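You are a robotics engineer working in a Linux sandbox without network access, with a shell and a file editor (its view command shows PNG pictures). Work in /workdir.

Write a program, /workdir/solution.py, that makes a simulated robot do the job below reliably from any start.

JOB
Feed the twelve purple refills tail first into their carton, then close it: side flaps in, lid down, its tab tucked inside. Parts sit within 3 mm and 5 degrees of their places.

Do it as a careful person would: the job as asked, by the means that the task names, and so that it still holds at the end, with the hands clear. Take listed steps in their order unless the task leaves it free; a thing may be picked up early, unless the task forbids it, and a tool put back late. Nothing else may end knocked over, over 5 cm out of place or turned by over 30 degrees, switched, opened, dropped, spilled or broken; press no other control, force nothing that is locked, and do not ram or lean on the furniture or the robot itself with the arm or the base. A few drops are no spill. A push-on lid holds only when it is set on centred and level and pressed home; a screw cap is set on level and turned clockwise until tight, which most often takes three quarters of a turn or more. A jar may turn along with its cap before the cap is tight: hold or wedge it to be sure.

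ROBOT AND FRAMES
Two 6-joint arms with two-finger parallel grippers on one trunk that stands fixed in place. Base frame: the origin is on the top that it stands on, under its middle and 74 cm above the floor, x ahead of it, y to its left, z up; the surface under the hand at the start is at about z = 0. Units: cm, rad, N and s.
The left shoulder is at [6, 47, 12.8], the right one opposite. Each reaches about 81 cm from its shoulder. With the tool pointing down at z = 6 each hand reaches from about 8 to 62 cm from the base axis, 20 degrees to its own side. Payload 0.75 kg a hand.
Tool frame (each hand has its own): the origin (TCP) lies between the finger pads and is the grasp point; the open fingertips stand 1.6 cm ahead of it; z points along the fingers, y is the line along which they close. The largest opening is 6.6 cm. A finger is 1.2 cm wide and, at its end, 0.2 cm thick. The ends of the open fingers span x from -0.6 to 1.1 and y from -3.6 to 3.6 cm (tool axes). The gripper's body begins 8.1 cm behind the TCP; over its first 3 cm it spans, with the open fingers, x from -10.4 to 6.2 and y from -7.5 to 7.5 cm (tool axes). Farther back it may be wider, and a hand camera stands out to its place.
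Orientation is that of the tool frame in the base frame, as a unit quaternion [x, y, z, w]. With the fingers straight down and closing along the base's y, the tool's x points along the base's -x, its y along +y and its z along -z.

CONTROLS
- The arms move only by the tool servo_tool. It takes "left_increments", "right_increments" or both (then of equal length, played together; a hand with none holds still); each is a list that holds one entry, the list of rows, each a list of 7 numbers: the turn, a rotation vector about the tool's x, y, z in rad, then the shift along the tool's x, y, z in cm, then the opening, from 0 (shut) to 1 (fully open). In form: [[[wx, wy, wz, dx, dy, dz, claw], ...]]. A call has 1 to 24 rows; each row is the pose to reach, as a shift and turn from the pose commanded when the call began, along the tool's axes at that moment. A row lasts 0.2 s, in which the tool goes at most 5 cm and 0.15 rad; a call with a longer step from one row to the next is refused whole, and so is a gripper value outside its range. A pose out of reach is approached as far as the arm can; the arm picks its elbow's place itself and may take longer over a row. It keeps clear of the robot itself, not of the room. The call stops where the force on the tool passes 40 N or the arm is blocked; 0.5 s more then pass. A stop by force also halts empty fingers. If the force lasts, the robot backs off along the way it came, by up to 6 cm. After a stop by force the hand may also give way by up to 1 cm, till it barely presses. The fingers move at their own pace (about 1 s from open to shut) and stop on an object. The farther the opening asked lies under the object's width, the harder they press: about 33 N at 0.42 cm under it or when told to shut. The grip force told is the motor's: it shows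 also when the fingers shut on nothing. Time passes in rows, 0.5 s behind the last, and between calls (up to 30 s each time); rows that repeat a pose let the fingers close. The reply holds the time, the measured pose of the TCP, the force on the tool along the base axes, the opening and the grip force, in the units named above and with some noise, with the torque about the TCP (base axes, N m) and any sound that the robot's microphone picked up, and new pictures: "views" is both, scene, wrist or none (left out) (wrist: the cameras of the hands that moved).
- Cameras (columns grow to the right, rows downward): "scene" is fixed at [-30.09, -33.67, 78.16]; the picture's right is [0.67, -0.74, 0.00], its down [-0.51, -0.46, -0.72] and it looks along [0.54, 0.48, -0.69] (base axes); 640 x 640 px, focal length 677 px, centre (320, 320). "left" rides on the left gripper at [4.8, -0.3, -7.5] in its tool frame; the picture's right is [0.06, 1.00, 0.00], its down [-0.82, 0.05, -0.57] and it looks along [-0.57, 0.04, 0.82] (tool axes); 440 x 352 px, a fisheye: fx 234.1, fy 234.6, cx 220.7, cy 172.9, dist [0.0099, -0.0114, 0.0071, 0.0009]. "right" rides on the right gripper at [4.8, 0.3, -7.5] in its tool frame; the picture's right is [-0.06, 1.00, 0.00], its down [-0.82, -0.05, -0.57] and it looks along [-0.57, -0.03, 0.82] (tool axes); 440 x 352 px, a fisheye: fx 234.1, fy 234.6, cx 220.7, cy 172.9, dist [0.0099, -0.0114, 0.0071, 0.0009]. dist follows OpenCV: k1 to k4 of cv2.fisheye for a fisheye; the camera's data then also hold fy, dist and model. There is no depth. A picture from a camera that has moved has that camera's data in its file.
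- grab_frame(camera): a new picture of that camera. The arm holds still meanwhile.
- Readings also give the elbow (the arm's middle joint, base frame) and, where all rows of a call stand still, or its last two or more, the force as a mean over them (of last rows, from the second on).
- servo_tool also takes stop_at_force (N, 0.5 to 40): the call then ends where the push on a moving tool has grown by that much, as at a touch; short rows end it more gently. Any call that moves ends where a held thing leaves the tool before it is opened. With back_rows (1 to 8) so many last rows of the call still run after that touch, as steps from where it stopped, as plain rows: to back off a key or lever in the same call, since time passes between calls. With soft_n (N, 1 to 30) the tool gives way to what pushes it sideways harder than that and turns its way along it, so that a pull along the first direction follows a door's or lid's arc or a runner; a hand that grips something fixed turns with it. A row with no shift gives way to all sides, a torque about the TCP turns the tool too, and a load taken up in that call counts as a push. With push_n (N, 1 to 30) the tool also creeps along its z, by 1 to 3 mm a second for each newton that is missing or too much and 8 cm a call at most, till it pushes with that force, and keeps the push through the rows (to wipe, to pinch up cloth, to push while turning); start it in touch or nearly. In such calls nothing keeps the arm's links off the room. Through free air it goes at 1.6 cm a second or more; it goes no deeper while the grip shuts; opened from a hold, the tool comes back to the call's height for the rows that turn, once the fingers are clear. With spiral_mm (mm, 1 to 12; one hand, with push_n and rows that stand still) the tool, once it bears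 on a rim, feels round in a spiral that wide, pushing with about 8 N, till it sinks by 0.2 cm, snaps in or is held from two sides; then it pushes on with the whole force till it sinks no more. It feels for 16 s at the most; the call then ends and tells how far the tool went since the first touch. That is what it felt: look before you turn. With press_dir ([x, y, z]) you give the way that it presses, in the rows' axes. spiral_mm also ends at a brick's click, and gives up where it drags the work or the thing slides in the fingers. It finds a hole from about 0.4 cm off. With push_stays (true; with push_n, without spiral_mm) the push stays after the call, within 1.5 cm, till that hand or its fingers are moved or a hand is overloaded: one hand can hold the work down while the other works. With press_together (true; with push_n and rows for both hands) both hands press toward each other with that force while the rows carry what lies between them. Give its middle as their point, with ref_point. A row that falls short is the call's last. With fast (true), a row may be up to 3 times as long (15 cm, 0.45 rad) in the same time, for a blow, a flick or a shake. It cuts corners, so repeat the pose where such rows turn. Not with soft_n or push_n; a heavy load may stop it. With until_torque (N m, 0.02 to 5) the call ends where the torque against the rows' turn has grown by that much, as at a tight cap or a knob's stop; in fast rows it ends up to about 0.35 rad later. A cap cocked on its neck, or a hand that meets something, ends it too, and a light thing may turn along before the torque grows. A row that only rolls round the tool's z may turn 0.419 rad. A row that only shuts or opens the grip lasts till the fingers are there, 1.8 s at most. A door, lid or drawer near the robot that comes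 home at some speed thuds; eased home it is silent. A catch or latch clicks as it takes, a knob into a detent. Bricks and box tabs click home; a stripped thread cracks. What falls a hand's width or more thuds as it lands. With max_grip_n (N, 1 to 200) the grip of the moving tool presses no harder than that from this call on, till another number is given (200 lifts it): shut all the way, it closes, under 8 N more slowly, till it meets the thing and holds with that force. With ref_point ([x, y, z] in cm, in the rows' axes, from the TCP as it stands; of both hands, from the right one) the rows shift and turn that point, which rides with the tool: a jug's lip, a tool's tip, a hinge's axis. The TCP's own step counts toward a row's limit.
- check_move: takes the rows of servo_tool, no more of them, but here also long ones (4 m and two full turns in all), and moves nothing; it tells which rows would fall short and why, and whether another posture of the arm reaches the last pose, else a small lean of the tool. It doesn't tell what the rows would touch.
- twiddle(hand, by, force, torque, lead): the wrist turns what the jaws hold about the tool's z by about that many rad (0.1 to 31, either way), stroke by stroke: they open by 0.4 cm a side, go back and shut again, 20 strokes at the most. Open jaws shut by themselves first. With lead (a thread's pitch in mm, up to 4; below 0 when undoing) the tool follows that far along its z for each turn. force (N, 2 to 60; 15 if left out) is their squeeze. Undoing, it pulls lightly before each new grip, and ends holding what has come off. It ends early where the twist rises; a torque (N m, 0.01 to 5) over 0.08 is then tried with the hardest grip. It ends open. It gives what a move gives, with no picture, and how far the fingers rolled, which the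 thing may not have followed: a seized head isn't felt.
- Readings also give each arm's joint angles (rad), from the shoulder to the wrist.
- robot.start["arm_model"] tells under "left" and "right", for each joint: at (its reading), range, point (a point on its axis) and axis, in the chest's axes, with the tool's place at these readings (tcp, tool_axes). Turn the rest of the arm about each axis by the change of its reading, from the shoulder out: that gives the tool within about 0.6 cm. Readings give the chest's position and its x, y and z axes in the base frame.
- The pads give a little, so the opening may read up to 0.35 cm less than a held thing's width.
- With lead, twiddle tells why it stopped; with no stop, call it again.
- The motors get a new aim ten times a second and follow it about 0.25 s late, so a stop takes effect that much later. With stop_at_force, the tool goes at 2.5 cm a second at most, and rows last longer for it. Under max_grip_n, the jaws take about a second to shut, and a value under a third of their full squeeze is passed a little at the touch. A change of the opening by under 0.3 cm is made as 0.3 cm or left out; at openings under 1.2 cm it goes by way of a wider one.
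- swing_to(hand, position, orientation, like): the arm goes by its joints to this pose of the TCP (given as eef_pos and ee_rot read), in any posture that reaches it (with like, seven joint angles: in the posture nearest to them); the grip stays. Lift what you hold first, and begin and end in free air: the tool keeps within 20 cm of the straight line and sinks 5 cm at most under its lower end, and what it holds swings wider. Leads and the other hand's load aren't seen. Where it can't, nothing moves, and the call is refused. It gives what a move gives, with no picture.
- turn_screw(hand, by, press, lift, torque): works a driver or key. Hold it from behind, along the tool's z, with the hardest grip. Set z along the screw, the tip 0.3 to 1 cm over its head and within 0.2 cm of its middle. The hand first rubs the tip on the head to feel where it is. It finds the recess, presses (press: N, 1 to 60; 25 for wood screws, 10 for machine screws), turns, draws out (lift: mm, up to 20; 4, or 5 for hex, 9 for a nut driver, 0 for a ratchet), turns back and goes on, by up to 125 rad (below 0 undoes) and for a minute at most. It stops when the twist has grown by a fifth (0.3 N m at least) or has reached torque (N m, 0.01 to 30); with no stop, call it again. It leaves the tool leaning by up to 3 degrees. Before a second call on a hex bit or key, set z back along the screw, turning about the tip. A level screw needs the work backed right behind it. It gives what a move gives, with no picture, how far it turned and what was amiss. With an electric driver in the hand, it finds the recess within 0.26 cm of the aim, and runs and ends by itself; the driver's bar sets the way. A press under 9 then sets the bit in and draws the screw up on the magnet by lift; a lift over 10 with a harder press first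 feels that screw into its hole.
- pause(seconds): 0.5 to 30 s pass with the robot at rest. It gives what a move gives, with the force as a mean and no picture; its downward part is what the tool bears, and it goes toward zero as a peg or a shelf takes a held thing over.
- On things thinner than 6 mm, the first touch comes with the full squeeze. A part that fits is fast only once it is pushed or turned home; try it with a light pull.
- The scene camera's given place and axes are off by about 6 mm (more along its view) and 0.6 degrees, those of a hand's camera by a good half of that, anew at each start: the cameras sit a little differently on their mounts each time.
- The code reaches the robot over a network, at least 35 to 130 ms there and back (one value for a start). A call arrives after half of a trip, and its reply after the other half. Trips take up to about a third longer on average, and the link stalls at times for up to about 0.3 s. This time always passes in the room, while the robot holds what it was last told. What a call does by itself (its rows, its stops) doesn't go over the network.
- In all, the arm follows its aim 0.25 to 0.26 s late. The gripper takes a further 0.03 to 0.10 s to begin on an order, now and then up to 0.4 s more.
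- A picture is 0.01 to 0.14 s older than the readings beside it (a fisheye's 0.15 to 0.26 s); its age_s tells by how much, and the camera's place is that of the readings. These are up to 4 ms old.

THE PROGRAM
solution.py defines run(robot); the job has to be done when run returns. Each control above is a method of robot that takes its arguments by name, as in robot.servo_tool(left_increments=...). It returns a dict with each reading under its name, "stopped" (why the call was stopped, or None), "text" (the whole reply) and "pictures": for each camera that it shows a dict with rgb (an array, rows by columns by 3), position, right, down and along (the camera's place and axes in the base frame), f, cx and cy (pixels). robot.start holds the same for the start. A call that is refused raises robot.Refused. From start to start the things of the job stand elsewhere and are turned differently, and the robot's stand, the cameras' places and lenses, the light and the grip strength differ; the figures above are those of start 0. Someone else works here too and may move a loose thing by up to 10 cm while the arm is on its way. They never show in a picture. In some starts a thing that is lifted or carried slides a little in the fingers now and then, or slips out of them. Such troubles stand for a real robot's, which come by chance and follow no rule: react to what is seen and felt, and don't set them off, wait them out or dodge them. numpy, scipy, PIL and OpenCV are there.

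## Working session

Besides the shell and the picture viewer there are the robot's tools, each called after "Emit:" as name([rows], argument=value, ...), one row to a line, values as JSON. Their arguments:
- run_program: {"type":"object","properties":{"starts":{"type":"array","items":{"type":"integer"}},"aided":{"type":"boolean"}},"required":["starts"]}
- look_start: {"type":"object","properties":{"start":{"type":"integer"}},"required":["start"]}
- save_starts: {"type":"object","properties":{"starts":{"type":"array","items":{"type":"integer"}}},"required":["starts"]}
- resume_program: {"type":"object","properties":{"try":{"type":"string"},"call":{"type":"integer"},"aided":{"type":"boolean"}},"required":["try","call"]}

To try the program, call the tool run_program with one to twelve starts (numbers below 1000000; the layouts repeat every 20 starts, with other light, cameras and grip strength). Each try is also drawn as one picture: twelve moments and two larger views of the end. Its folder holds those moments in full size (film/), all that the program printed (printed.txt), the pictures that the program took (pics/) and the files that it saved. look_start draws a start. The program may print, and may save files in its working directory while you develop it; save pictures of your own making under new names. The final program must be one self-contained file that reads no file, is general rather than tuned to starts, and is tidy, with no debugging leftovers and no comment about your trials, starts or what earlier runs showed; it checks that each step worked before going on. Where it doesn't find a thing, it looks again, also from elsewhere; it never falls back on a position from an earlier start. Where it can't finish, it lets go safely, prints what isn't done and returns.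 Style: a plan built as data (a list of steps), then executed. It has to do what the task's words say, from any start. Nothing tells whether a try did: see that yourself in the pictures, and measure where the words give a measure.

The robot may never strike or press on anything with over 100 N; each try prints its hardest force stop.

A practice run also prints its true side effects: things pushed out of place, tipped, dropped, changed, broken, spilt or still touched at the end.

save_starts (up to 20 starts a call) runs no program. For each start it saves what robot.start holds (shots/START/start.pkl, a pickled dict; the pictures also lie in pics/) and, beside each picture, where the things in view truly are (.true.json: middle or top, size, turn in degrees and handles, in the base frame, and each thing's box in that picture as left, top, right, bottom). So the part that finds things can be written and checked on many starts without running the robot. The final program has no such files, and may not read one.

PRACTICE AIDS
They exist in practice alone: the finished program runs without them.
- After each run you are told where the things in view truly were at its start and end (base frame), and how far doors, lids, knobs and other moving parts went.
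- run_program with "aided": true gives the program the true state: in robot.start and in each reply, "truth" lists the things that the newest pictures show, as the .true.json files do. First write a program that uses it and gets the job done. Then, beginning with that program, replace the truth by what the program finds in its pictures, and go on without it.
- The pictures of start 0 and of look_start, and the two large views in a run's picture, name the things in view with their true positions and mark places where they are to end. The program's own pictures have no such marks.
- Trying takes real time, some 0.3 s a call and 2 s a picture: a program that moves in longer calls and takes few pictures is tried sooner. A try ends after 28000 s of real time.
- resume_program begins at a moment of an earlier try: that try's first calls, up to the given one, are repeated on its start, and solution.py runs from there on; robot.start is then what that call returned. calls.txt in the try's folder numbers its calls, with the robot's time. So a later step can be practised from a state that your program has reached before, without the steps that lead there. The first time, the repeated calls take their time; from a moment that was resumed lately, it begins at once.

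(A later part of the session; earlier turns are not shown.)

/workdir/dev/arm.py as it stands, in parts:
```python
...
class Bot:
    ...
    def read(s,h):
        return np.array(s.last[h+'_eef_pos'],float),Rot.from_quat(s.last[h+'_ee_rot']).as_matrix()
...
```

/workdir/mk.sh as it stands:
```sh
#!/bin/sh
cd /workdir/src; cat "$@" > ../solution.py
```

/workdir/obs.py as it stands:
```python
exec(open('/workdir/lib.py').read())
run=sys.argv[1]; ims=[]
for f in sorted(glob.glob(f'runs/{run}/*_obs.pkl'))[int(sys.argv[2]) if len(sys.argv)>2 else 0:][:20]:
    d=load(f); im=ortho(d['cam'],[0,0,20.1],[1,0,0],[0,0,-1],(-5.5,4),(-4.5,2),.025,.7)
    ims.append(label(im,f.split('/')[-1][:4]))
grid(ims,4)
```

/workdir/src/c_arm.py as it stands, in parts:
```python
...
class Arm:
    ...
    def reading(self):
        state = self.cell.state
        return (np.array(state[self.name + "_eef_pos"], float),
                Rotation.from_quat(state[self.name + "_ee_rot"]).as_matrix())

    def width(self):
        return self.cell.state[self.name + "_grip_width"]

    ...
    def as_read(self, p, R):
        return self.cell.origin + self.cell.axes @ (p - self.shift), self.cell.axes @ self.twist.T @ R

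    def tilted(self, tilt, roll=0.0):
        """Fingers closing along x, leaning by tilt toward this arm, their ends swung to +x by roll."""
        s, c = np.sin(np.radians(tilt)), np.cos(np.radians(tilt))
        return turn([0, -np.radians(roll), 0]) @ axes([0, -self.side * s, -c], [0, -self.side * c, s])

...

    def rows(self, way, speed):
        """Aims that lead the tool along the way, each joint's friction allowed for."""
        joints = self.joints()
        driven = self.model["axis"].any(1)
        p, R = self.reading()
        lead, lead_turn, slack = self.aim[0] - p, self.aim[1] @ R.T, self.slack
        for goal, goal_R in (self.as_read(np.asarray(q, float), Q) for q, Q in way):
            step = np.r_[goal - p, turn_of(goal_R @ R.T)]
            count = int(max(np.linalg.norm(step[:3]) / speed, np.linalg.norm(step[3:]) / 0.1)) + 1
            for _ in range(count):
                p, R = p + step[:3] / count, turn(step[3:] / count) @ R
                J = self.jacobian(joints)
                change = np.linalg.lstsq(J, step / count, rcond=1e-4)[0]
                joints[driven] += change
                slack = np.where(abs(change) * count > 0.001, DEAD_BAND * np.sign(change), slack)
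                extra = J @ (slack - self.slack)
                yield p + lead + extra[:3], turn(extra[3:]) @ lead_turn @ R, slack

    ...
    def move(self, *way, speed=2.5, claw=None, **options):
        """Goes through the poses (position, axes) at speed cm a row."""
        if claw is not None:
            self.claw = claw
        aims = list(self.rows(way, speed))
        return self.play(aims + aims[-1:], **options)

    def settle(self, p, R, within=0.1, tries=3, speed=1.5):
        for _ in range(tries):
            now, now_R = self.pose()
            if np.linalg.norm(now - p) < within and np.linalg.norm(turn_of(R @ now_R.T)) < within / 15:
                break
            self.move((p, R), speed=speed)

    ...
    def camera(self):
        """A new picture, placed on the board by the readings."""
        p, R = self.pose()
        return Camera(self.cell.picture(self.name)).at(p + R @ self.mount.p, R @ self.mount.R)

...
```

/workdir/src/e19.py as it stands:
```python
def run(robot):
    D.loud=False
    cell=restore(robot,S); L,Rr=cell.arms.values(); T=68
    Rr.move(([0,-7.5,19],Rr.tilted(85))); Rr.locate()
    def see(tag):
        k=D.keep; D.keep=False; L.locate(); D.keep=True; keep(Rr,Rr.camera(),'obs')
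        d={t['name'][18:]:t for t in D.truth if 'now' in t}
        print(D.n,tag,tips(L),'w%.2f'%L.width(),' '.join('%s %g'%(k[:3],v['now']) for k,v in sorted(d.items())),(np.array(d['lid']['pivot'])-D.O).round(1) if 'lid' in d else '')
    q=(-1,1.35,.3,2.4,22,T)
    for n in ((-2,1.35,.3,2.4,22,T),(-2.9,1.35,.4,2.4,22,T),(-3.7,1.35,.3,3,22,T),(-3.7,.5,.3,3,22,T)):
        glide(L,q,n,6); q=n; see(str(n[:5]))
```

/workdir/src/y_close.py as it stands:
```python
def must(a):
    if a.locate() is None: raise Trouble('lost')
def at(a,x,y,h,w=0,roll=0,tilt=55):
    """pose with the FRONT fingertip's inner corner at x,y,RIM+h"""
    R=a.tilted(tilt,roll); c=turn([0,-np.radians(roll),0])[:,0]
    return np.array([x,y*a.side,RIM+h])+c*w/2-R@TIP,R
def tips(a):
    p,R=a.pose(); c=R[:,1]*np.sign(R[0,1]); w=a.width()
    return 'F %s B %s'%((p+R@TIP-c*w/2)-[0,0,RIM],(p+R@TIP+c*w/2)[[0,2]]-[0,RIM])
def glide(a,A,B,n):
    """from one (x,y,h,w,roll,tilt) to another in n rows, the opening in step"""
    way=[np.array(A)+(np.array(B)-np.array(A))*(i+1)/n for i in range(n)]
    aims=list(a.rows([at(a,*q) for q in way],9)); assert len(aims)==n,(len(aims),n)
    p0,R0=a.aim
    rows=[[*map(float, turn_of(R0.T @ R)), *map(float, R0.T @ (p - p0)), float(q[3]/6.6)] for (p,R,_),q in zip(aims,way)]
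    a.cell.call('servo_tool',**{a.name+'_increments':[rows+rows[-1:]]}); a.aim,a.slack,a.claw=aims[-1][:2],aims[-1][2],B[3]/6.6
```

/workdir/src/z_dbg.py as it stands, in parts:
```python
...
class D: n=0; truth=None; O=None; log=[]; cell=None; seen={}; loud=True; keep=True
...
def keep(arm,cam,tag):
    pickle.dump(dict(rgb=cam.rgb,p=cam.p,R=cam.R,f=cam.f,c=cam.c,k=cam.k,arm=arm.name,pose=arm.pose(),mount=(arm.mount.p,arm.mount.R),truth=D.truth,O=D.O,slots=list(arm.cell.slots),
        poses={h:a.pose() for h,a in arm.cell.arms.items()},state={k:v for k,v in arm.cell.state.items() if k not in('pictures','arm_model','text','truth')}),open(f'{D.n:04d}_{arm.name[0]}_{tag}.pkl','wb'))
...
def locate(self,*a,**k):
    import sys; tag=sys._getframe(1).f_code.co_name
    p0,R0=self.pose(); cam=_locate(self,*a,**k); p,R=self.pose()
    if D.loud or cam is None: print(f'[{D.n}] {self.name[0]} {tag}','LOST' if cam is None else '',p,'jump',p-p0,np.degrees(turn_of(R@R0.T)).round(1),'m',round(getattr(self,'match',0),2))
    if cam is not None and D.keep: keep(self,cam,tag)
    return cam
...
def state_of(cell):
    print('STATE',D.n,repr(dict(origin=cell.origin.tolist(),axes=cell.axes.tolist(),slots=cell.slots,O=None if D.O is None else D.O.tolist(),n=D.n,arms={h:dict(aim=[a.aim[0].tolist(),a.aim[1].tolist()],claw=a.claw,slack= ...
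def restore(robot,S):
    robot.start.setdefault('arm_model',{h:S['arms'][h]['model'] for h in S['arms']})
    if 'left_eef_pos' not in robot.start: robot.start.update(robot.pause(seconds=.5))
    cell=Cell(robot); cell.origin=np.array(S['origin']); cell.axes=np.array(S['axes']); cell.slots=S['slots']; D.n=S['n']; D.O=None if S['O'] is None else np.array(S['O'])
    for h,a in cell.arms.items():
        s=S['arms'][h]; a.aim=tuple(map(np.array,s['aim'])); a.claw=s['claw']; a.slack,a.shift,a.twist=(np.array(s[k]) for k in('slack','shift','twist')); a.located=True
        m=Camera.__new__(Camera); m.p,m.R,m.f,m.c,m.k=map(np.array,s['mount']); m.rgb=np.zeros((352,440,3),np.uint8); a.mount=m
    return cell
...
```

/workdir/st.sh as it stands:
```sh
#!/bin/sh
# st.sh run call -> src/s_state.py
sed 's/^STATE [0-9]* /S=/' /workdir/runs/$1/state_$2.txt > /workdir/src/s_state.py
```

View /workdir/v/a.png

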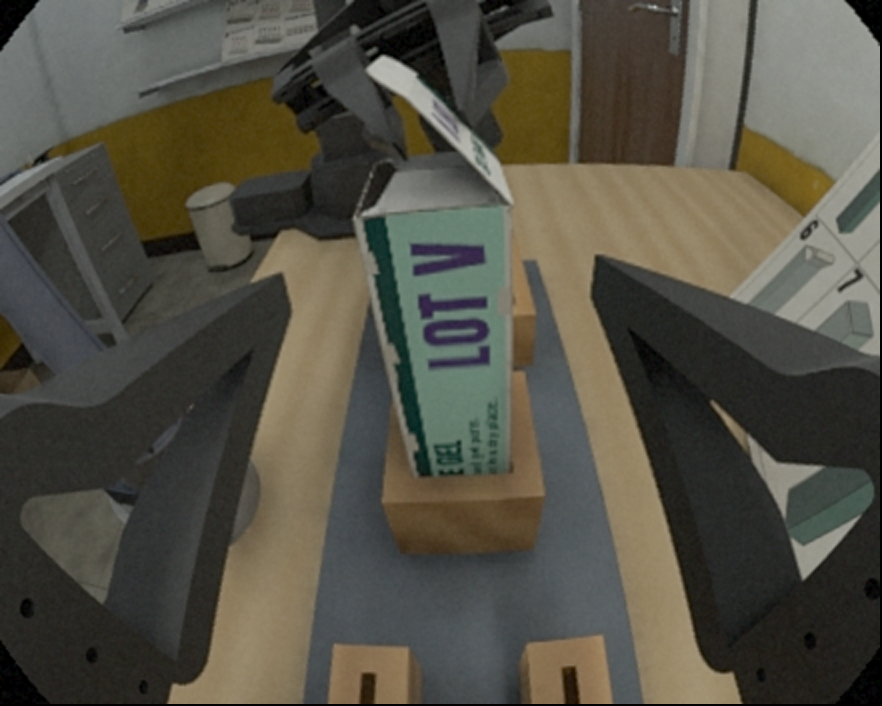

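```bash
cd /workdir && python3 - <<'E'
s=open('src/e19.py').read()
i=s.index("    for n in ((-2,")
s=s[:i]+"""    for n in ((-2.5,1.35,.4,2.6,22,T),(-3.9,1.35,.4,3.2,10,T),(-3.9,.5,-.3,3.2,10,T),(-3.9,.5,3.6,3.2,20,T),(-1.9,0,3.6,2.4,20,T),(-2,0,2.6,2.4,20,T),(-2.5,0,1.4,2.4,20,T),(-2.7,0,.1,2.4,20,T),(-2.6,0,-.6,2.4,20,T),(-2.1,0,-.6,2.4,20,T),
        (-2.1,0,.2,2.4,20,T),(-2,0,1,2.4,12,T),(-1.6,0,1.1,2.4,5,T),(-1.6,0,.7,2.4,5,T),(-1.6,0,.3,2.4,5,T),(-2.4,0,.2,2.4,5,T),(-2.4,0,-.2,2.4,5,T),(-2.6,0,3,2.4,5,T)):
        glide(L,q,n,6); q=n; see(str(n[:5]))
"""
open('src/e19.py','w').write(s)
E
./mk.sh a_geo.py b_board.py c_arm.py z_dbg.py y_close.py s_state.py e19.py
```

```text
(no output)
```

Emit:
resume_program(try="026_start0", call=493, aided=true)

```text
start 0: the program ran to its end; ended at 611 s after 56 calls; force stops 0; side effects: dozen tuck is still touched; dozen lid is still touched; picture: runs/027_start0/film.png
truly, at the start (base frame, cm): purple ink refill middle [14.8, 14.0, 10.3], turned 180.0 degrees; purple ink refill middle [22.8, 14.0, 10.3], turned 180.0 degrees; purple ink refill middle [14.8, 18.5, 10.3], turned 180.0 degrees; purple ink refill middle [22.8, 18.5, 10.3], turned 180.0 degrees; purple ink refill middle [14.8, 23.0, 10.3], turned 180.0 degrees; purple ink refill middle [22.8, 23.0, 10.3], turned 180.0 degrees; purple ink refill middle [14.8, -13.0, 10.3], turned 180.0 degrees; purple ink refill middle [22.8, -13.0, 10.3], turned 180.0 degrees; purple ink refill middle [14.8, -17.5, 10.3], turned 180.0 degrees; purple ink refill middle [22.8, -17.5, 10.3], turned 180.0 degrees; purple ink refill middle [14.8, -22.0, 10.3], turned 180.0 degrees; purple ink refill middle [22.8, -22.0, 10.3], turned 180.0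 degrees; purple ink carton tuck tab middle [23.4, 0.5, 24.1], turned to 12.0 degrees (shut 100.0, open 0.0); purple ink carton lid middle [22.0, 0.5, 21.7], turned to 122.0 degrees (shut 0.0, open 150.0); purple ink carton right flap middle [19.0, -2.7, 21.0], turned to 118.0 degrees (shut 0.0, open 140.0); purple ink carton left flap middle [19.0, 3.6, 21.1], turned to 112.0 degrees (shut 0.0, open 140.0)
truly, at the end (base frame, cm): purple ink refill middle [15.6, -0.5, 10.5], turned 5.0 degrees; purple ink refill middle [16.8, -0.6, 10.6], turned -2.0 degrees; purple ink refill middle [16.1, -0.8, 10.5], turned -2.0 degrees; purple ink refill middle [16.5, 1.5, 10.5], turned 0.0 degrees; purple ink refill middle [15.9, 1.7, 10.5], turned 0.0 degrees; purple ink refill middle [17.1, 1.7, 10.6], turned 1.0 degrees; purple ink carton left flap middle [16.6, 2.1, 20.4], turned to 11.4 degrees (shut 0.0, open 140.0); purple ink carton lid middle [17.2, 0.4, 21.7], turned to 44.8 degrees (shut 0.0, open 150.0); purple ink carton tuck tab middle [15.1, 0.4, 23.7], turned to -0.0 degrees (shut 100.0, open 0.0); purple ink carton right flap middle [16.6, -1.3, 20.4], turned to 11.4 degrees (shut 0.0, open 140.0); purple ink refill carton middle [16.7, 0.4, 10.8], turned -91.0 degrees; refill packing board middle [17.0, 0.4, 3.5], turned -91.0 degrees; refill carton leaflet middle [47.6, -5.3, 13.3], turned -104.0 degrees
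truly, parts that move: purple ink carton tuck tab turns from 100 (shut) to 0 (open) degrees: 12 at the start, -0 to 53.8 on the way, -0 at the end; purple ink carton lid turns from 0 (shut) to 150 (open) degrees: 122 at the start, -0 to 122 on the way, 44.8 at the end; purple ink carton right flap turns from 0 (shut) to 140 (open) degrees: 118 at the start, 1.4 to 118.1 on the way, 11.4 at the end; purple ink carton left flap turns from 0 (shut) to 140 (open) degrees: 112 at the start, -0 to 112.1 on the way, 11.4 at the end
498 (-2.5, 1.35, 0.4, 2.6, 22) F [-2.43  1.22  0.52] B [-0.1   1.47] w2.51 lef 7.1 lid 31.2 rig 7.2 tuc 12 [ 1.6  0.  20.3]
501 (-3.9, 1.35, 0.4, 3.2, 10) F [-3.92  1.33  0.49] B [-0.87  1.05] w3.10 lef 3.1 lid 11.2 rig 3.1 tuc 12 [ 2.1  0.  20.1]
504 (-3.9, 0.5, -0.3, 3.2, 10) F [-3.97  0.58 -0.15] B [-0.91  0.37] w3.10 lef 1.4 lid -0 rig 1.4 tuc 12 [ 2.1  0.  20.1]
507 (-3.9, 0.5, 3.6, 3.2, 20) F [-3.38  0.56  3.22] B [-0.48  4.31] w3.10 lef 11.8 lid 45.6 rig 11.8 tuc 12 [ 2.1  0.  20.1]
510 (-1.9, 0, 3.6, 2.4, 20) F [-2.17 -0.07  3.6 ] B [0.19 4.46] w2.51 lef 11.8 lid 45.6 rig 11.8 tuc 12 [ 2.1  0.  20.1]
513 (-2, 0, 2.6, 2.4, 20) F [-1.87 -0.1   2.76] B [0.49 3.6 ] w2.51 lef 11.8 lid 45.6 rig 11.8 tuc 12 [ 2.1  0.  20.1]
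516 (-2.5, 0, 1.4, 2.4, 20) F [-2.79  0.01  1.36] B [-0.43  2.22] w2.51 lef 8 lid 34.3 rig 8 tuc 12 [ 2.1  0.  20.1]
519 (-2.7, 0, 0.1, 2.4, 20) F [-2.92 -0.02  0.18] B [-0.56  1.03] w2.51 lef 3.4 lid 12.6 rig 3.4 tuc 12 [ 2.1  0.  20.1]
522 (-2.6, 0, -0.6, 2.4, 20) F [-2.86 -0.04 -0.49] B [-0.5   0.37] w2.51 lef 1.4 lid -0 rig 1.4 tuc 0.3 [ 2.3  0.  20.1]
525 (-2.1, 0, -0.6, 2.4, 20) F [-2.61 -0.05 -0.45] B [-0.26  0.41] w2.51 lef 1.4 lid -0 rig 1.4 tuc 0.3 [ 2.6 -0.1 20.1]
528 (-2.1, 0, 0.2, 2.4, 20) F [-2.31 -0.   -0.43] B [0.1  0.45] w2.57 lef 1.4 lid 0.1 rig 1.4 tuc 0.4 [ 2.8  0.  20.1]
531 (-2, 0, 1, 2.4, 12) F [-1.18  0.2   1.7 ] B [1.21 2.21] w2.44 lef 23.7 lid 63.4 rig 23.7 tuc 49.8 [ 1.9  0.  20.1]
534 (-1.6, 0, 1.1, 2.4, 5) F [-1.59 -0.36  0.71] B [0.87 1.  ] w2.48 lef 16.4 lid 61.2 rig 21.8 tuc 45.1 [ 1.4 -0.1 20.3]
537 (-1.6, 0, 0.7, 2.4, 5) F [-1.28  0.44  0.92] B [1.19 1.05] w2.48 lef 19.8 lid 59.3 rig 19.9 tuc 45 [ 1.4  0.1 20.3]
540 (-1.6, 0, 0.3, 2.4, 5) F [-1.29  0.16  0.58] B [1.18 0.82] w2.48 lef 6.4 lid 57.9 rig 18.8 tuc 44.8 [ 1.4 -0.1 20.3]
543 (-2.4, 0, 0.2, 2.4, 5) F [-1.46  0.1   0.67] B [1.01 0.9 ] w2.48 lef 5.9 lid 42.8 rig 10.7 tuc 2.4 [ 1.  -0.2 20.3]
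546 (-2.4, 0, -0.2, 2.4, 5) F [-2.12 -0.12  0.49] B [0.97 0.75] w3.10 lef 9.2 lid 35.5 rig 8.3 tuc -0 [ 0.9 -0.4 20.3]
[547] STOP stopped in row 5 (left hand): the held thing left the tool; the comman
549 (-2.6, 0, 3, 2.4, 5) F [-1.37  0.26  0.88] B [1.1  1.11] w2.48 lef 11.4 lid 44.9 rig 11.4 tuc -0 [-0.3 -0.1 20.3]
```

```bash
cd /workdir && python3 obs.py 027_start0
```

```text
(no output)
```

View /workdir/v/a.png

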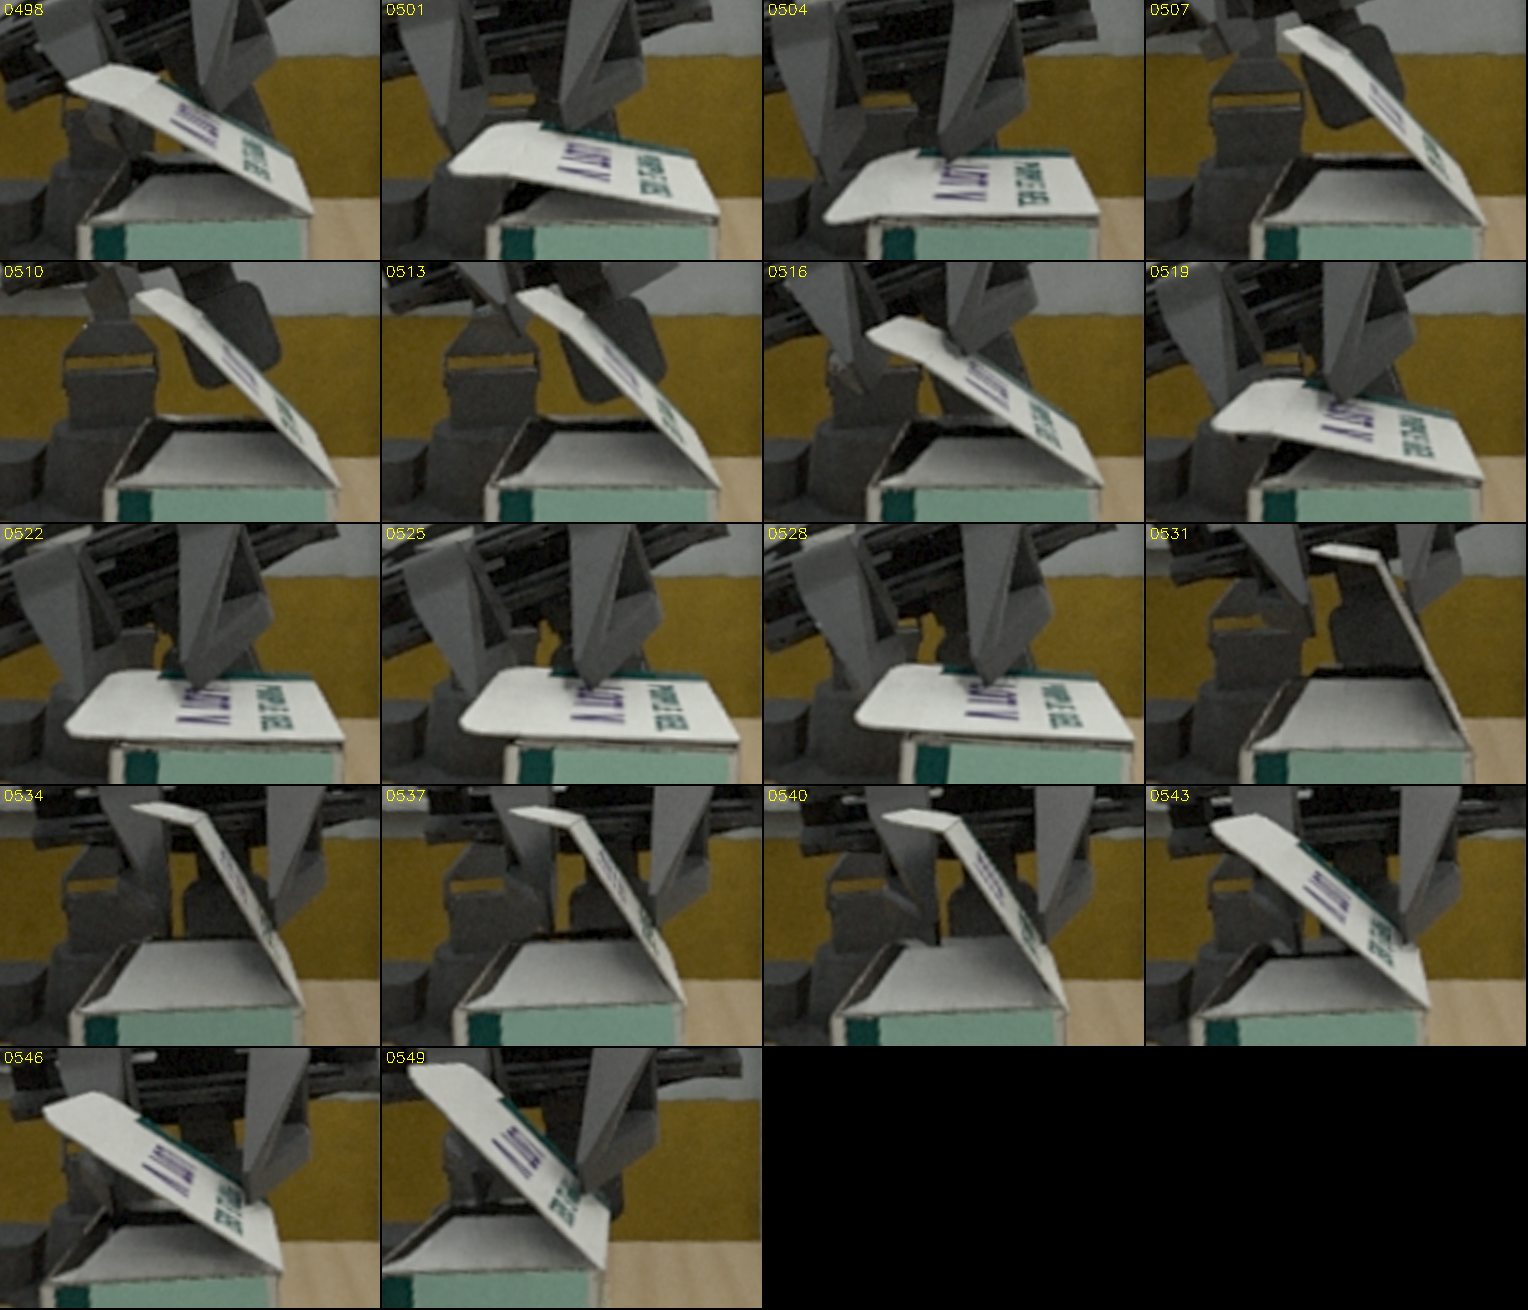

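```bash
cd /workdir && python3 - <<'E'
s=open('src/c_arm.py').read()
s=s.replace('''    def rows(self, way, speed):
        """Aims that lead the tool along the way, each joint's friction allowed for."""
        joints = self.joints()
        driven = self.model["axis"].any(1)
        p, R = self.reading()
''','''    def rows(self, way, speed, start=None):
        """Aims that lead the tool along the way, each joint's friction allowed for.

        The way begins where the tool is, or at start, where it would be if nothing held it back.
        """
        joints = self.joints()
        driven = self.model["axis"].any(1)
        p, R = self.reading() if start is None else self.as_read(*start)
''')
open('src/c_arm.py','w').write(s)
s=open('src/y_close.py').read()
s=s.replace("def glide(a,A,B,n):","def glide(a,A,B,n,blind=False):").replace("for q in way],9))","for q in way],9,at(a,*A) if blind else None))")
open('src/y_close.py','w').write(s)
E
cat > src/e20.py <<'E'
def run(robot):
    D.loud=False
    cell=restore(robot,S); L,Rr=cell.arms.values(); T=68; r=22
    Rr.move(([0,-7.5,19],Rr.tilted(85))); Rr.locate()
    def see(tag,loc):
        k=D.keep; D.keep=False
        if loc: L.locate()
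        D.keep=True; keep(Rr,Rr.camera(),'obs')
        d={t['name'][18:]:t for t in D.truth if 'now' in t}
        print(D.n,tag,tips(L),'w%.2f'%L.width(),' '.join('%s %g'%(k[:3],v['now']) for k,v in sorted(d.items()) if k[1] in 'iu' and k[0]!='r'),(np.array(d['lid']['pivot'])-D.O).round(1) if 'lid' in d else '')
    q=(-1,1.35,.3,2.4,22,T)
    for *n,mode in ((-2.5,1.35,.4,3,'l'),(-4.1,1.2,.3,3,'l'),(-4.1,.5,-.7,3,'l'),(-4.1,.5,4.6,3,'l'),(-1.3,0,4.5,3,'s'),(-1.3,0,3.5,3,'l'),(-2.05,0,2.5,3,'l'),(-2.5,0,1.3,3,'l'),(-2.65,0,.2,3,'l'),(-2.7,0,-.7,3,''),(-2.33,0,-.55,2.2,'b'),
        (-2.33,0,.95,2.2,'b'),(-1.56,0,1.12,1.3,'b'),(-1.56,0,.7,1.3,'b'),(-1.56,0,.3,1.3,'b'),(-2.5,0,.4,1.3,'b'),(-2.5,0,-.4,1.3,'b'),(-2.6,0,4,1.3,'b')):
        n=(*n,r,T); glide(L,q,n,6,mode=='b'); q=n
        if mode=='s': L.locate(); L.settle(*at(L,*n),.15,3); state_of(cell)
        see(str(n[:4]),mode in ('l','s'))
E
./mk.sh a_geo.py b_board.py c_arm.py z_dbg.py y_close.py s_state.py e20.py
```

```text
(no output)
```

Emit:
resume_program(try="026_start0", call=493, aided=true)

```text
start 0: the program ran to its end; ended at 612 s after 49 calls; force stops 0; side effects: dozen tuck is still touched; picture: runs/028_start0/film.png
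truly, at the start (base frame, cm): purple ink refill middle [14.8, 14.0, 10.3], turned 180.0 degrees; purple ink refill middle [22.8, 14.0, 10.3], turned 180.0 degrees; purple ink refill middle [14.8, 18.5, 10.3], turned 180.0 degrees; purple ink refill middle [22.8, 18.5, 10.3], turned 180.0 degrees; purple ink refill middle [14.8, 23.0, 10.3], turned 180.0 degrees; purple ink refill middle [22.8, 23.0, 10.3], turned 180.0 degrees; purple ink refill middle [14.8, -13.0, 10.3], turned 180.0 degrees; purple ink refill middle [22.8, -13.0, 10.3], turned 180.0 degrees; purple ink refill middle [14.8, -17.5, 10.3], turned 180.0 degrees; purple ink refill middle [22.8, -17.5, 10.3], turned 180.0 degrees; purple ink refill middle [14.8, -22.0, 10.3], turned 180.0 degrees; purple ink refill middle [22.8, -22.0, 10.3], turned 180.0 degrees; purple ink carton tuck tab middle [23.4, 0.5, 24.1], turned to 12.0 degrees (shut 100.0, open 0.0); purple ink carton lid middle [22.0, 0.5, 21.7], turned to 122.0 degrees (shut 0.0, open 150.0); purple ink carton right flap middle [19.0, -2.7, 21.0], turned to 118.0 degrees (shut 0.0, open 140.0); purple ink carton left flap middle [19.0, 3.6, 21.1], turned to 112.0 degrees (shut 0.0, open 140.0)
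truly, at the end (base frame, cm): purple ink refill middle [17.7, -0.4, 10.5], turned 0.0 degrees; purple ink refill middle [18.3, -0.7, 10.5], turned -1.0 degrees; purple ink refill middle [18.6, 1.7, 10.5], turned -1.0 degrees; purple ink refill middle [18.0, 1.8, 10.5], turned 0.0 degrees; purple ink refill middle [19.2, 1.8, 10.5], turned 0.0 degrees; purple ink carton tuck tab middle [17.1, 0.5, 22.9], turned to 9.0 degrees (shut 100.0, open 0.0); purple ink carton lid middle [19.4, 0.5, 21.4], turned to 34.9 degrees (shut 0.0, open 150.0); purple ink carton left flap middle [19.0, 2.2, 20.3], turned to 8.2 degrees (shut 0.0, open 140.0); purple ink carton right flap middle [19.0, -1.1, 20.3], turned to 8.2 degrees (shut 0.0, open 140.0); purple ink refill carton middle [18.9, 0.5, 10.7], turned -90.0 degrees; refill packing board middle [18.8, 0.5, 3.5], turned -90.0 degrees; refill carton leaflet middle [47.6, -5.3, 13.3], turned -104.0 degrees
truly, parts that move: purple ink carton tuck tab turns from 100 (shut) to 0 (open) degrees: 12 at the start, -0 to 34.9 on the way, 9 at the end; purple ink carton lid turns from 0 (shut) to 150 (open) degrees: 122 at the start, -0 to 122 on the way, 34.9 at the end; purple ink carton right flap turns from 0 (shut) to 140 (open) degrees: 118 at the start, 1.4 to 118 on the way, 8.2 at the end; purple ink carton left flap turns from 0 (shut) to 140 (open) degrees: 112 at the start, 1.4 to 112 on the way, 8.2 at the end
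498 (-2.5, 1.35, 0.4, 3) F [-2.48  1.31  0.32] B [0.39 1.49] w3.10 lid 39.9 tuc 12 [ 1.6  0.  20.3]
501 (-4.1, 1.2, 0.3, 3) F [-4.22  1.15  0.53] B [-1.35  1.7 ] w3.10 lid 23.5 tuc 12 [ 1.6  0.  20.2]
504 (-4.1, 0.5, -0.7, 3) F [-4.34  0.59 -0.74] B [-1.46  0.41] w3.10 lid 0.6 tuc 12 [ 2.1  0.  20.1]
507 (-4.1, 0.5, 4.6, 3) F [-3.52  0.31  4.64] B [-0.66  5.82] w3.10 lid 47.8 tuc 12 [ 2.1  0.  20.1]
512 (-1.3, 0, 4.5, 3) F [-1.29  0.04  4.41] B [1.58 5.57] w3.10 lid 47.8 tuc 12 [ 2.1  0.  20.1]
515 (-1.3, 0, 3.5, 3) F [-1.28  0.03  3.76] B [1.6 4.9] w3.10 lid 50.4 tuc 34.9 [ 2.2  0.  20.1]
518 (-2.05, 0, 2.5, 3) F [-2.15 -0.23  2.5 ] B [0.73 3.66] w3.10 lid 30.7 tuc 32.7 [ 2.1  0.  20.1]
521 (-2.5, 0, 1.3, 3) F [-2.69  0.08  1.21] B [0.18 2.37] w3.10 lid 15.5 tuc 30.9 [ 2.1  0.  20.1]
524 (-2.65, 0, 0.2, 3) F [-2.83 -0.02  0.29] B [0.06 1.42] w3.10 lid 5.3 tuc 30.6 [ 2.1  0.  20.1]
526 (-2.7, 0, -0.7, 3) F [-2.85 -0.1  -0.78] B [0.03 0.38] w3.10 lid 0.5 tuc 22.9 [ 2.1  0.  20.1]
528 (-2.33, 0, -0.55, 2.2) F [-2.9  -0.15 -0.59] B [-0.73  0.3 ] w2.34 lid -0 tuc 12.9 [ 2.2 -0.1 20.1]
530 (-2.33, 0, 0.95, 2.2) F [-2.53 -0.02  0.67] B [-0.46  1.52] w2.24 lid 24.3 tuc 33.5 [ 2.   0.  20.1]
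532 (-1.56, 0, 1.12, 1.3) F [-1.66 -0.04  2.05] B [-0.32  2.6 ] w1.45 lid 39.8 tuc 9.8 [ 2.   0.  20.1]
534 (-1.56, 0, 0.7, 1.3) F [-1.21 -0.02  1.26] B [-0.06  1.73] w1.25 lid 34 tuc -0 [ 2.  -0.1 20.1]
536 (-1.56, 0, 0.3, 1.3) F [-1.19 -0.02  1.25] B [-0.04  1.73] w1.25 lid 33.6 tuc -0 [ 2.  -0.1 20.1]
538 (-2.5, 0, 0.4, 1.3) F [-1.62  0.11  1.31] B [-0.43  1.81] w1.29 lid 35 tuc -0 [ 1.6  0.1 20.2]
540 (-2.5, 0, -0.4, 1.3) F [-1.98 -0.1   1.09] B [-0.6   1.66] w1.49 lid 30.9 tuc -0 [ 1.4 -0.1 20.3]
[541] STOP stopped in row 4 (left hand): the held thing left the tool; the comman
542 (-2.6, 0, 4, 1.3) F [-2.48  0.05  2.12] B [-1.26  2.62] w1.32 lid 34.8 tuc 9 [ 2.1  0.  20.1]
```

```bash
cd /workdir && python3 obs.py 028_start0 2
```

```text
(no output)
```

View /workdir/v/a.png

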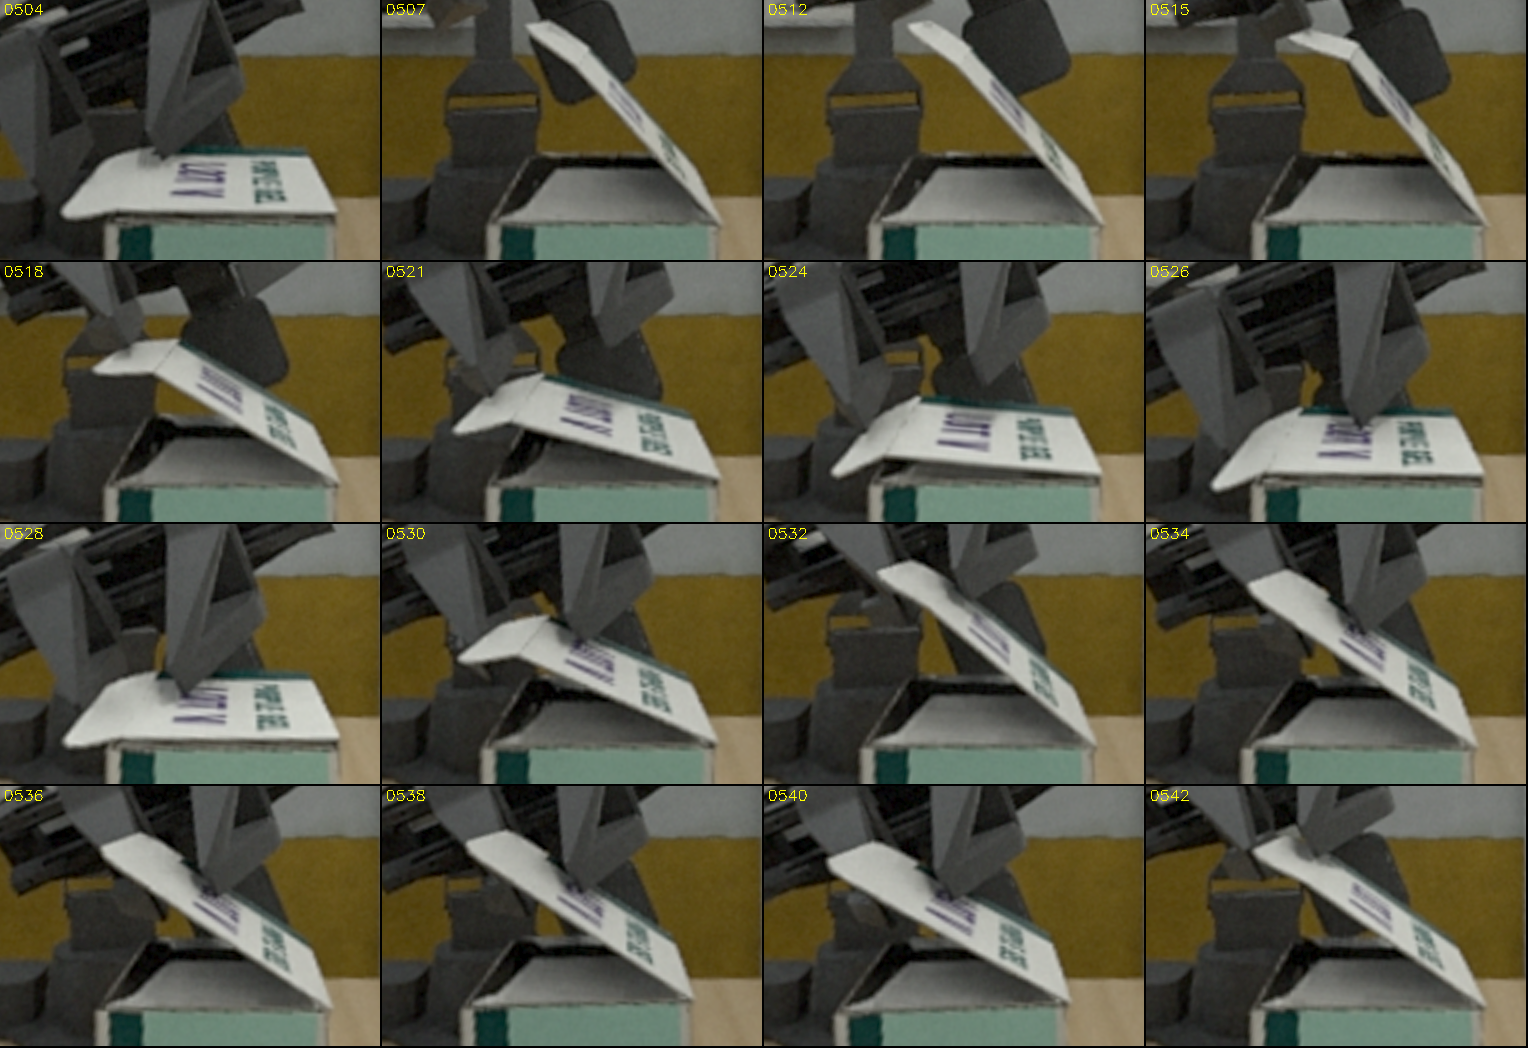

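```bash
cd /workdir && ls runs/028_start0/state*; ./st.sh 028_start0 510; cat > src/e21.py <<'E'
def run(robot):
    D.loud=False
    cell=restore(robot,S); L,Rr=cell.arms.values(); T=68; r=0
    def see(tag,loc):
        k=D.keep; D.keep=False
        if loc: L.locate()
        D.keep=True; keep(Rr,Rr.camera(),'obs')
        d={t['name'][18:]:t for t in D.truth if 'now' in t}
        print(D.n,tag,tips(L),'w%.2f'%L.width(),' '.join('%s %g'%(k[:3],v['now']) for k,v in sorted(d.items()) if k[1] in 'iu' and k[0]!='r'),(np.array(d['lid']['pivot'])-D.O).round(1) if 'lid' in d else '')
    q=(-1.3,0,4.5,3,22,T)
    for *n,mode in ((-1.2,0,4.6,6,'s'),(-1.3,0,3.5,6,'l'),(-1.95,0,2.5,6,'l'),(-2.35,0,1.4,6,'l'),(-2.5,0,.3,6,'l'),(-2.3,0,-.6,6,''),(-1.7,0,-.6,6,'b'),
        (-1.7,0,.3,6,'b'),(-1.6,0,1.2,6,'b'),(-1.6,0,1.2,4.2,'b'),(-1.6,0,1.2,2.4,'b'),(-1.6,0,.7,2.4,'b'),(-1.6,0,.2,2.4,'b'),(-2.6,0,.3,2.4,'b'),(-2.6,0,-.2,2.4,'b'),(-2.6,0,4,2.4,'b')):
        n=(*n,r,T); glide(L,q,n,6,mode=='b'); q=n
        if mode=='s': L.locate(); L.settle(*at(L,*n),.15,3); state_of(cell)
        see(str(n[:4]),mode in ('l','s'))
E
./mk.sh a_geo.py b_board.py c_arm.py z_dbg.py y_close.py s_state.py e21.py
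```

```text
runs/028_start0/state_510.txt
```

Emit:
resume_program(try="028_start0", call=510, aided=true)

```text
start 0: the program ran to its end; ended at 618 s after 39 calls; force stops 0; side effects: none; picture: runs/029_start0/film.png
truly, at the start (base frame, cm): purple ink refill middle [14.8, 14.0, 10.3], turned 180.0 degrees; purple ink refill middle [22.8, 14.0, 10.3], turned 180.0 degrees; purple ink refill middle [14.8, 18.5, 10.3], turned 180.0 degrees; purple ink refill middle [22.8, 18.5, 10.3], turned 180.0 degrees; purple ink refill middle [14.8, 23.0, 10.3], turned 180.0 degrees; purple ink refill middle [22.8, 23.0, 10.3], turned 180.0 degrees; purple ink refill middle [14.8, -13.0, 10.3], turned 180.0 degrees; purple ink refill middle [22.8, -13.0, 10.3], turned 180.0 degrees; purple ink refill middle [14.8, -17.5, 10.3], turned 180.0 degrees; purple ink refill middle [22.8, -17.5, 10.3], turned 180.0 degrees; purple ink refill middle [14.8, -22.0, 10.3], turned 180.0 degrees; purple ink refill middle [22.8, -22.0, 10.3], turned 180.0 degrees; purple ink carton tuck tab middle [23.4, 0.5, 24.1], turned to 12.0 degrees (shut 100.0, open 0.0); purple ink carton lid middle [22.0, 0.5, 21.7], turned to 122.0 degrees (shut 0.0, open 150.0); purple ink carton right flap middle [19.0, -2.7, 21.0], turned to 118.0 degrees (shut 0.0, open 140.0); purple ink carton left flap middle [19.0, 3.6, 21.1], turned to 112.0 degrees (shut 0.0, open 140.0)
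truly, at the end (base frame, cm): purple ink carton left flap middle [18.9, 2.2, 20.2], turned to 1.4 degrees (shut 0.0, open 140.0); purple ink carton lid middle [18.9, 0.5, 20.3], turned to 0.0 degrees (shut 0.0, open 150.0); purple ink carton tuck tab middle [16.7, 0.5, 19.7], turned to 91.5 degrees (shut 100.0, open 0.0); purple ink carton right flap middle [18.9, -1.1, 20.2], turned to 1.4 degrees (shut 0.0, open 140.0); purple ink refill carton middle [18.8, 0.5, 10.7], turned -90.0 degrees; refill packing board middle [18.8, 0.5, 3.5], turned -90.0 degrees; refill carton leaflet middle [47.6, -5.3, 13.3], turned -104.0 degrees
truly, parts that move: purple ink carton tuck tab turns from 100 (shut) to 0 (open) degrees: 12 at the start, 12 to 100 on the way, 91.5 at the end; purple ink carton lid turns from 0 (shut) to 150 (open) degrees: 122 at the start, -0 to 122 on the way, 0 at the end; purple ink carton right flap turns from 0 (shut) to 140 (open) degrees: 118 at the start, 1.4 to 118 on the way, 1.4 at the end; purple ink carton left flap turns from 0 (shut) to 140 (open) degrees: 112 at the start, 1.4 to 112 on the way, 1.4 at the end
515 (-1.2, 0, 4.6, 6) F [-1.28 -0.04  4.5 ] B [4.76 4.47] w6.04 lid 47.8 tuc 12 [ 2.1  0.  20.1]
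518 (-1.3, 0, 3.5, 6) F [-1.19  0.02  3.79] B [4.85 3.79] w6.04 lid 47.2 tuc 20.4 [ 2.1  0.  20.1]
521 (-1.95, 0, 2.5, 6) F [-1.91 -0.08  2.43] B [4.13 2.45] w6.04 lid 30.4 tuc 26.4 [ 2.1  0.  20.1]
524 (-2.35, 0, 1.4, 6) F [-2.44 -0.04  1.41] B [3.6 1.4] w6.04 lid 17.1 tuc 26.5 [ 2.1  0.  20.1]
527 (-2.5, 0, 0.3, 6) F [-2.63  0.11  0.25] B [3.41 0.26] w6.04 lid 3.2 tuc 26.5 [ 2.1  0.  20.1]
529 (-2.3, 0, -0.6, 6) F [-2.71 -0.22 -0.17] B [ 3.33 -0.22] w6.04 lid 0.4 tuc 34.3 [ 2.1  0.  20.1]
531 (-1.7, 0, -0.6, 6) F [-2.49 -0.19 -0.21] B [ 3.55 -0.24] w6.04 lid 1.6 tuc 45.1 [ 2.3  0.  20.1]
533 (-1.7, 0, 0.3, 6) F [-2.04 -0.04  0.14] B [4.   0.14] w6.04 lid 3.9 tuc 56.8 [ 2.5  0.1 20.1]
535 (-1.6, 0, 1.2, 6) F [-1.78 -0.08  0.93] B [4.26 0.93] w6.04 lid 16.4 tuc 82.2 [ 2.5  0.  20.1]
537 (-1.6, 0, 1.2, 4.2) F [-1.62 -0.18  1.17] B [2.54 1.18] w4.16 lid 22.2 tuc 96.5 [ 2.4  0.  20.1]
539 (-1.6, 0, 1.2, 2.4) F [-1.66 -0.16  1.15] B [0.72 1.16] w2.38 lid 24 tuc 100 [ 2.3  0.  20.1]
541 (-1.6, 0, 0.7, 2.4) F [-1.82 -0.11  0.77] B [0.59 0.77] w2.41 lid 17.2 tuc 100 [ 2.2  0.  20.1]
543 (-1.6, 0, 0.2, 2.4) F [-1.8  -0.2   0.48] B [0.61 0.49] w2.41 lid 8.2 tuc 98.6 [ 2.3  0.  20.1]
545 (-2.6, 0, 0.3, 2.4) F [-2.58 -0.19  0.42] B [-0.17  0.42] w2.41 lid 5.8 tuc 96.8 [ 2.   0.  20.1]
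547 (-2.6, 0, -0.2, 2.4) F [-2.83 -0.14  0.21] B [-0.45  0.21] w2.38 lid -0 tuc 91.6 [ 2.   0.  20.1]
549 (-2.6, 0, 4, 2.4) F [-2.88 -0.1   3.81] B [-0.5  3.8] w2.38 lid 0 tuc 91.5 [ 2.   0.  20.1]
```

```bash
cd /workdir && python3 obs.py 029_start0
```

```text
(no output)
```

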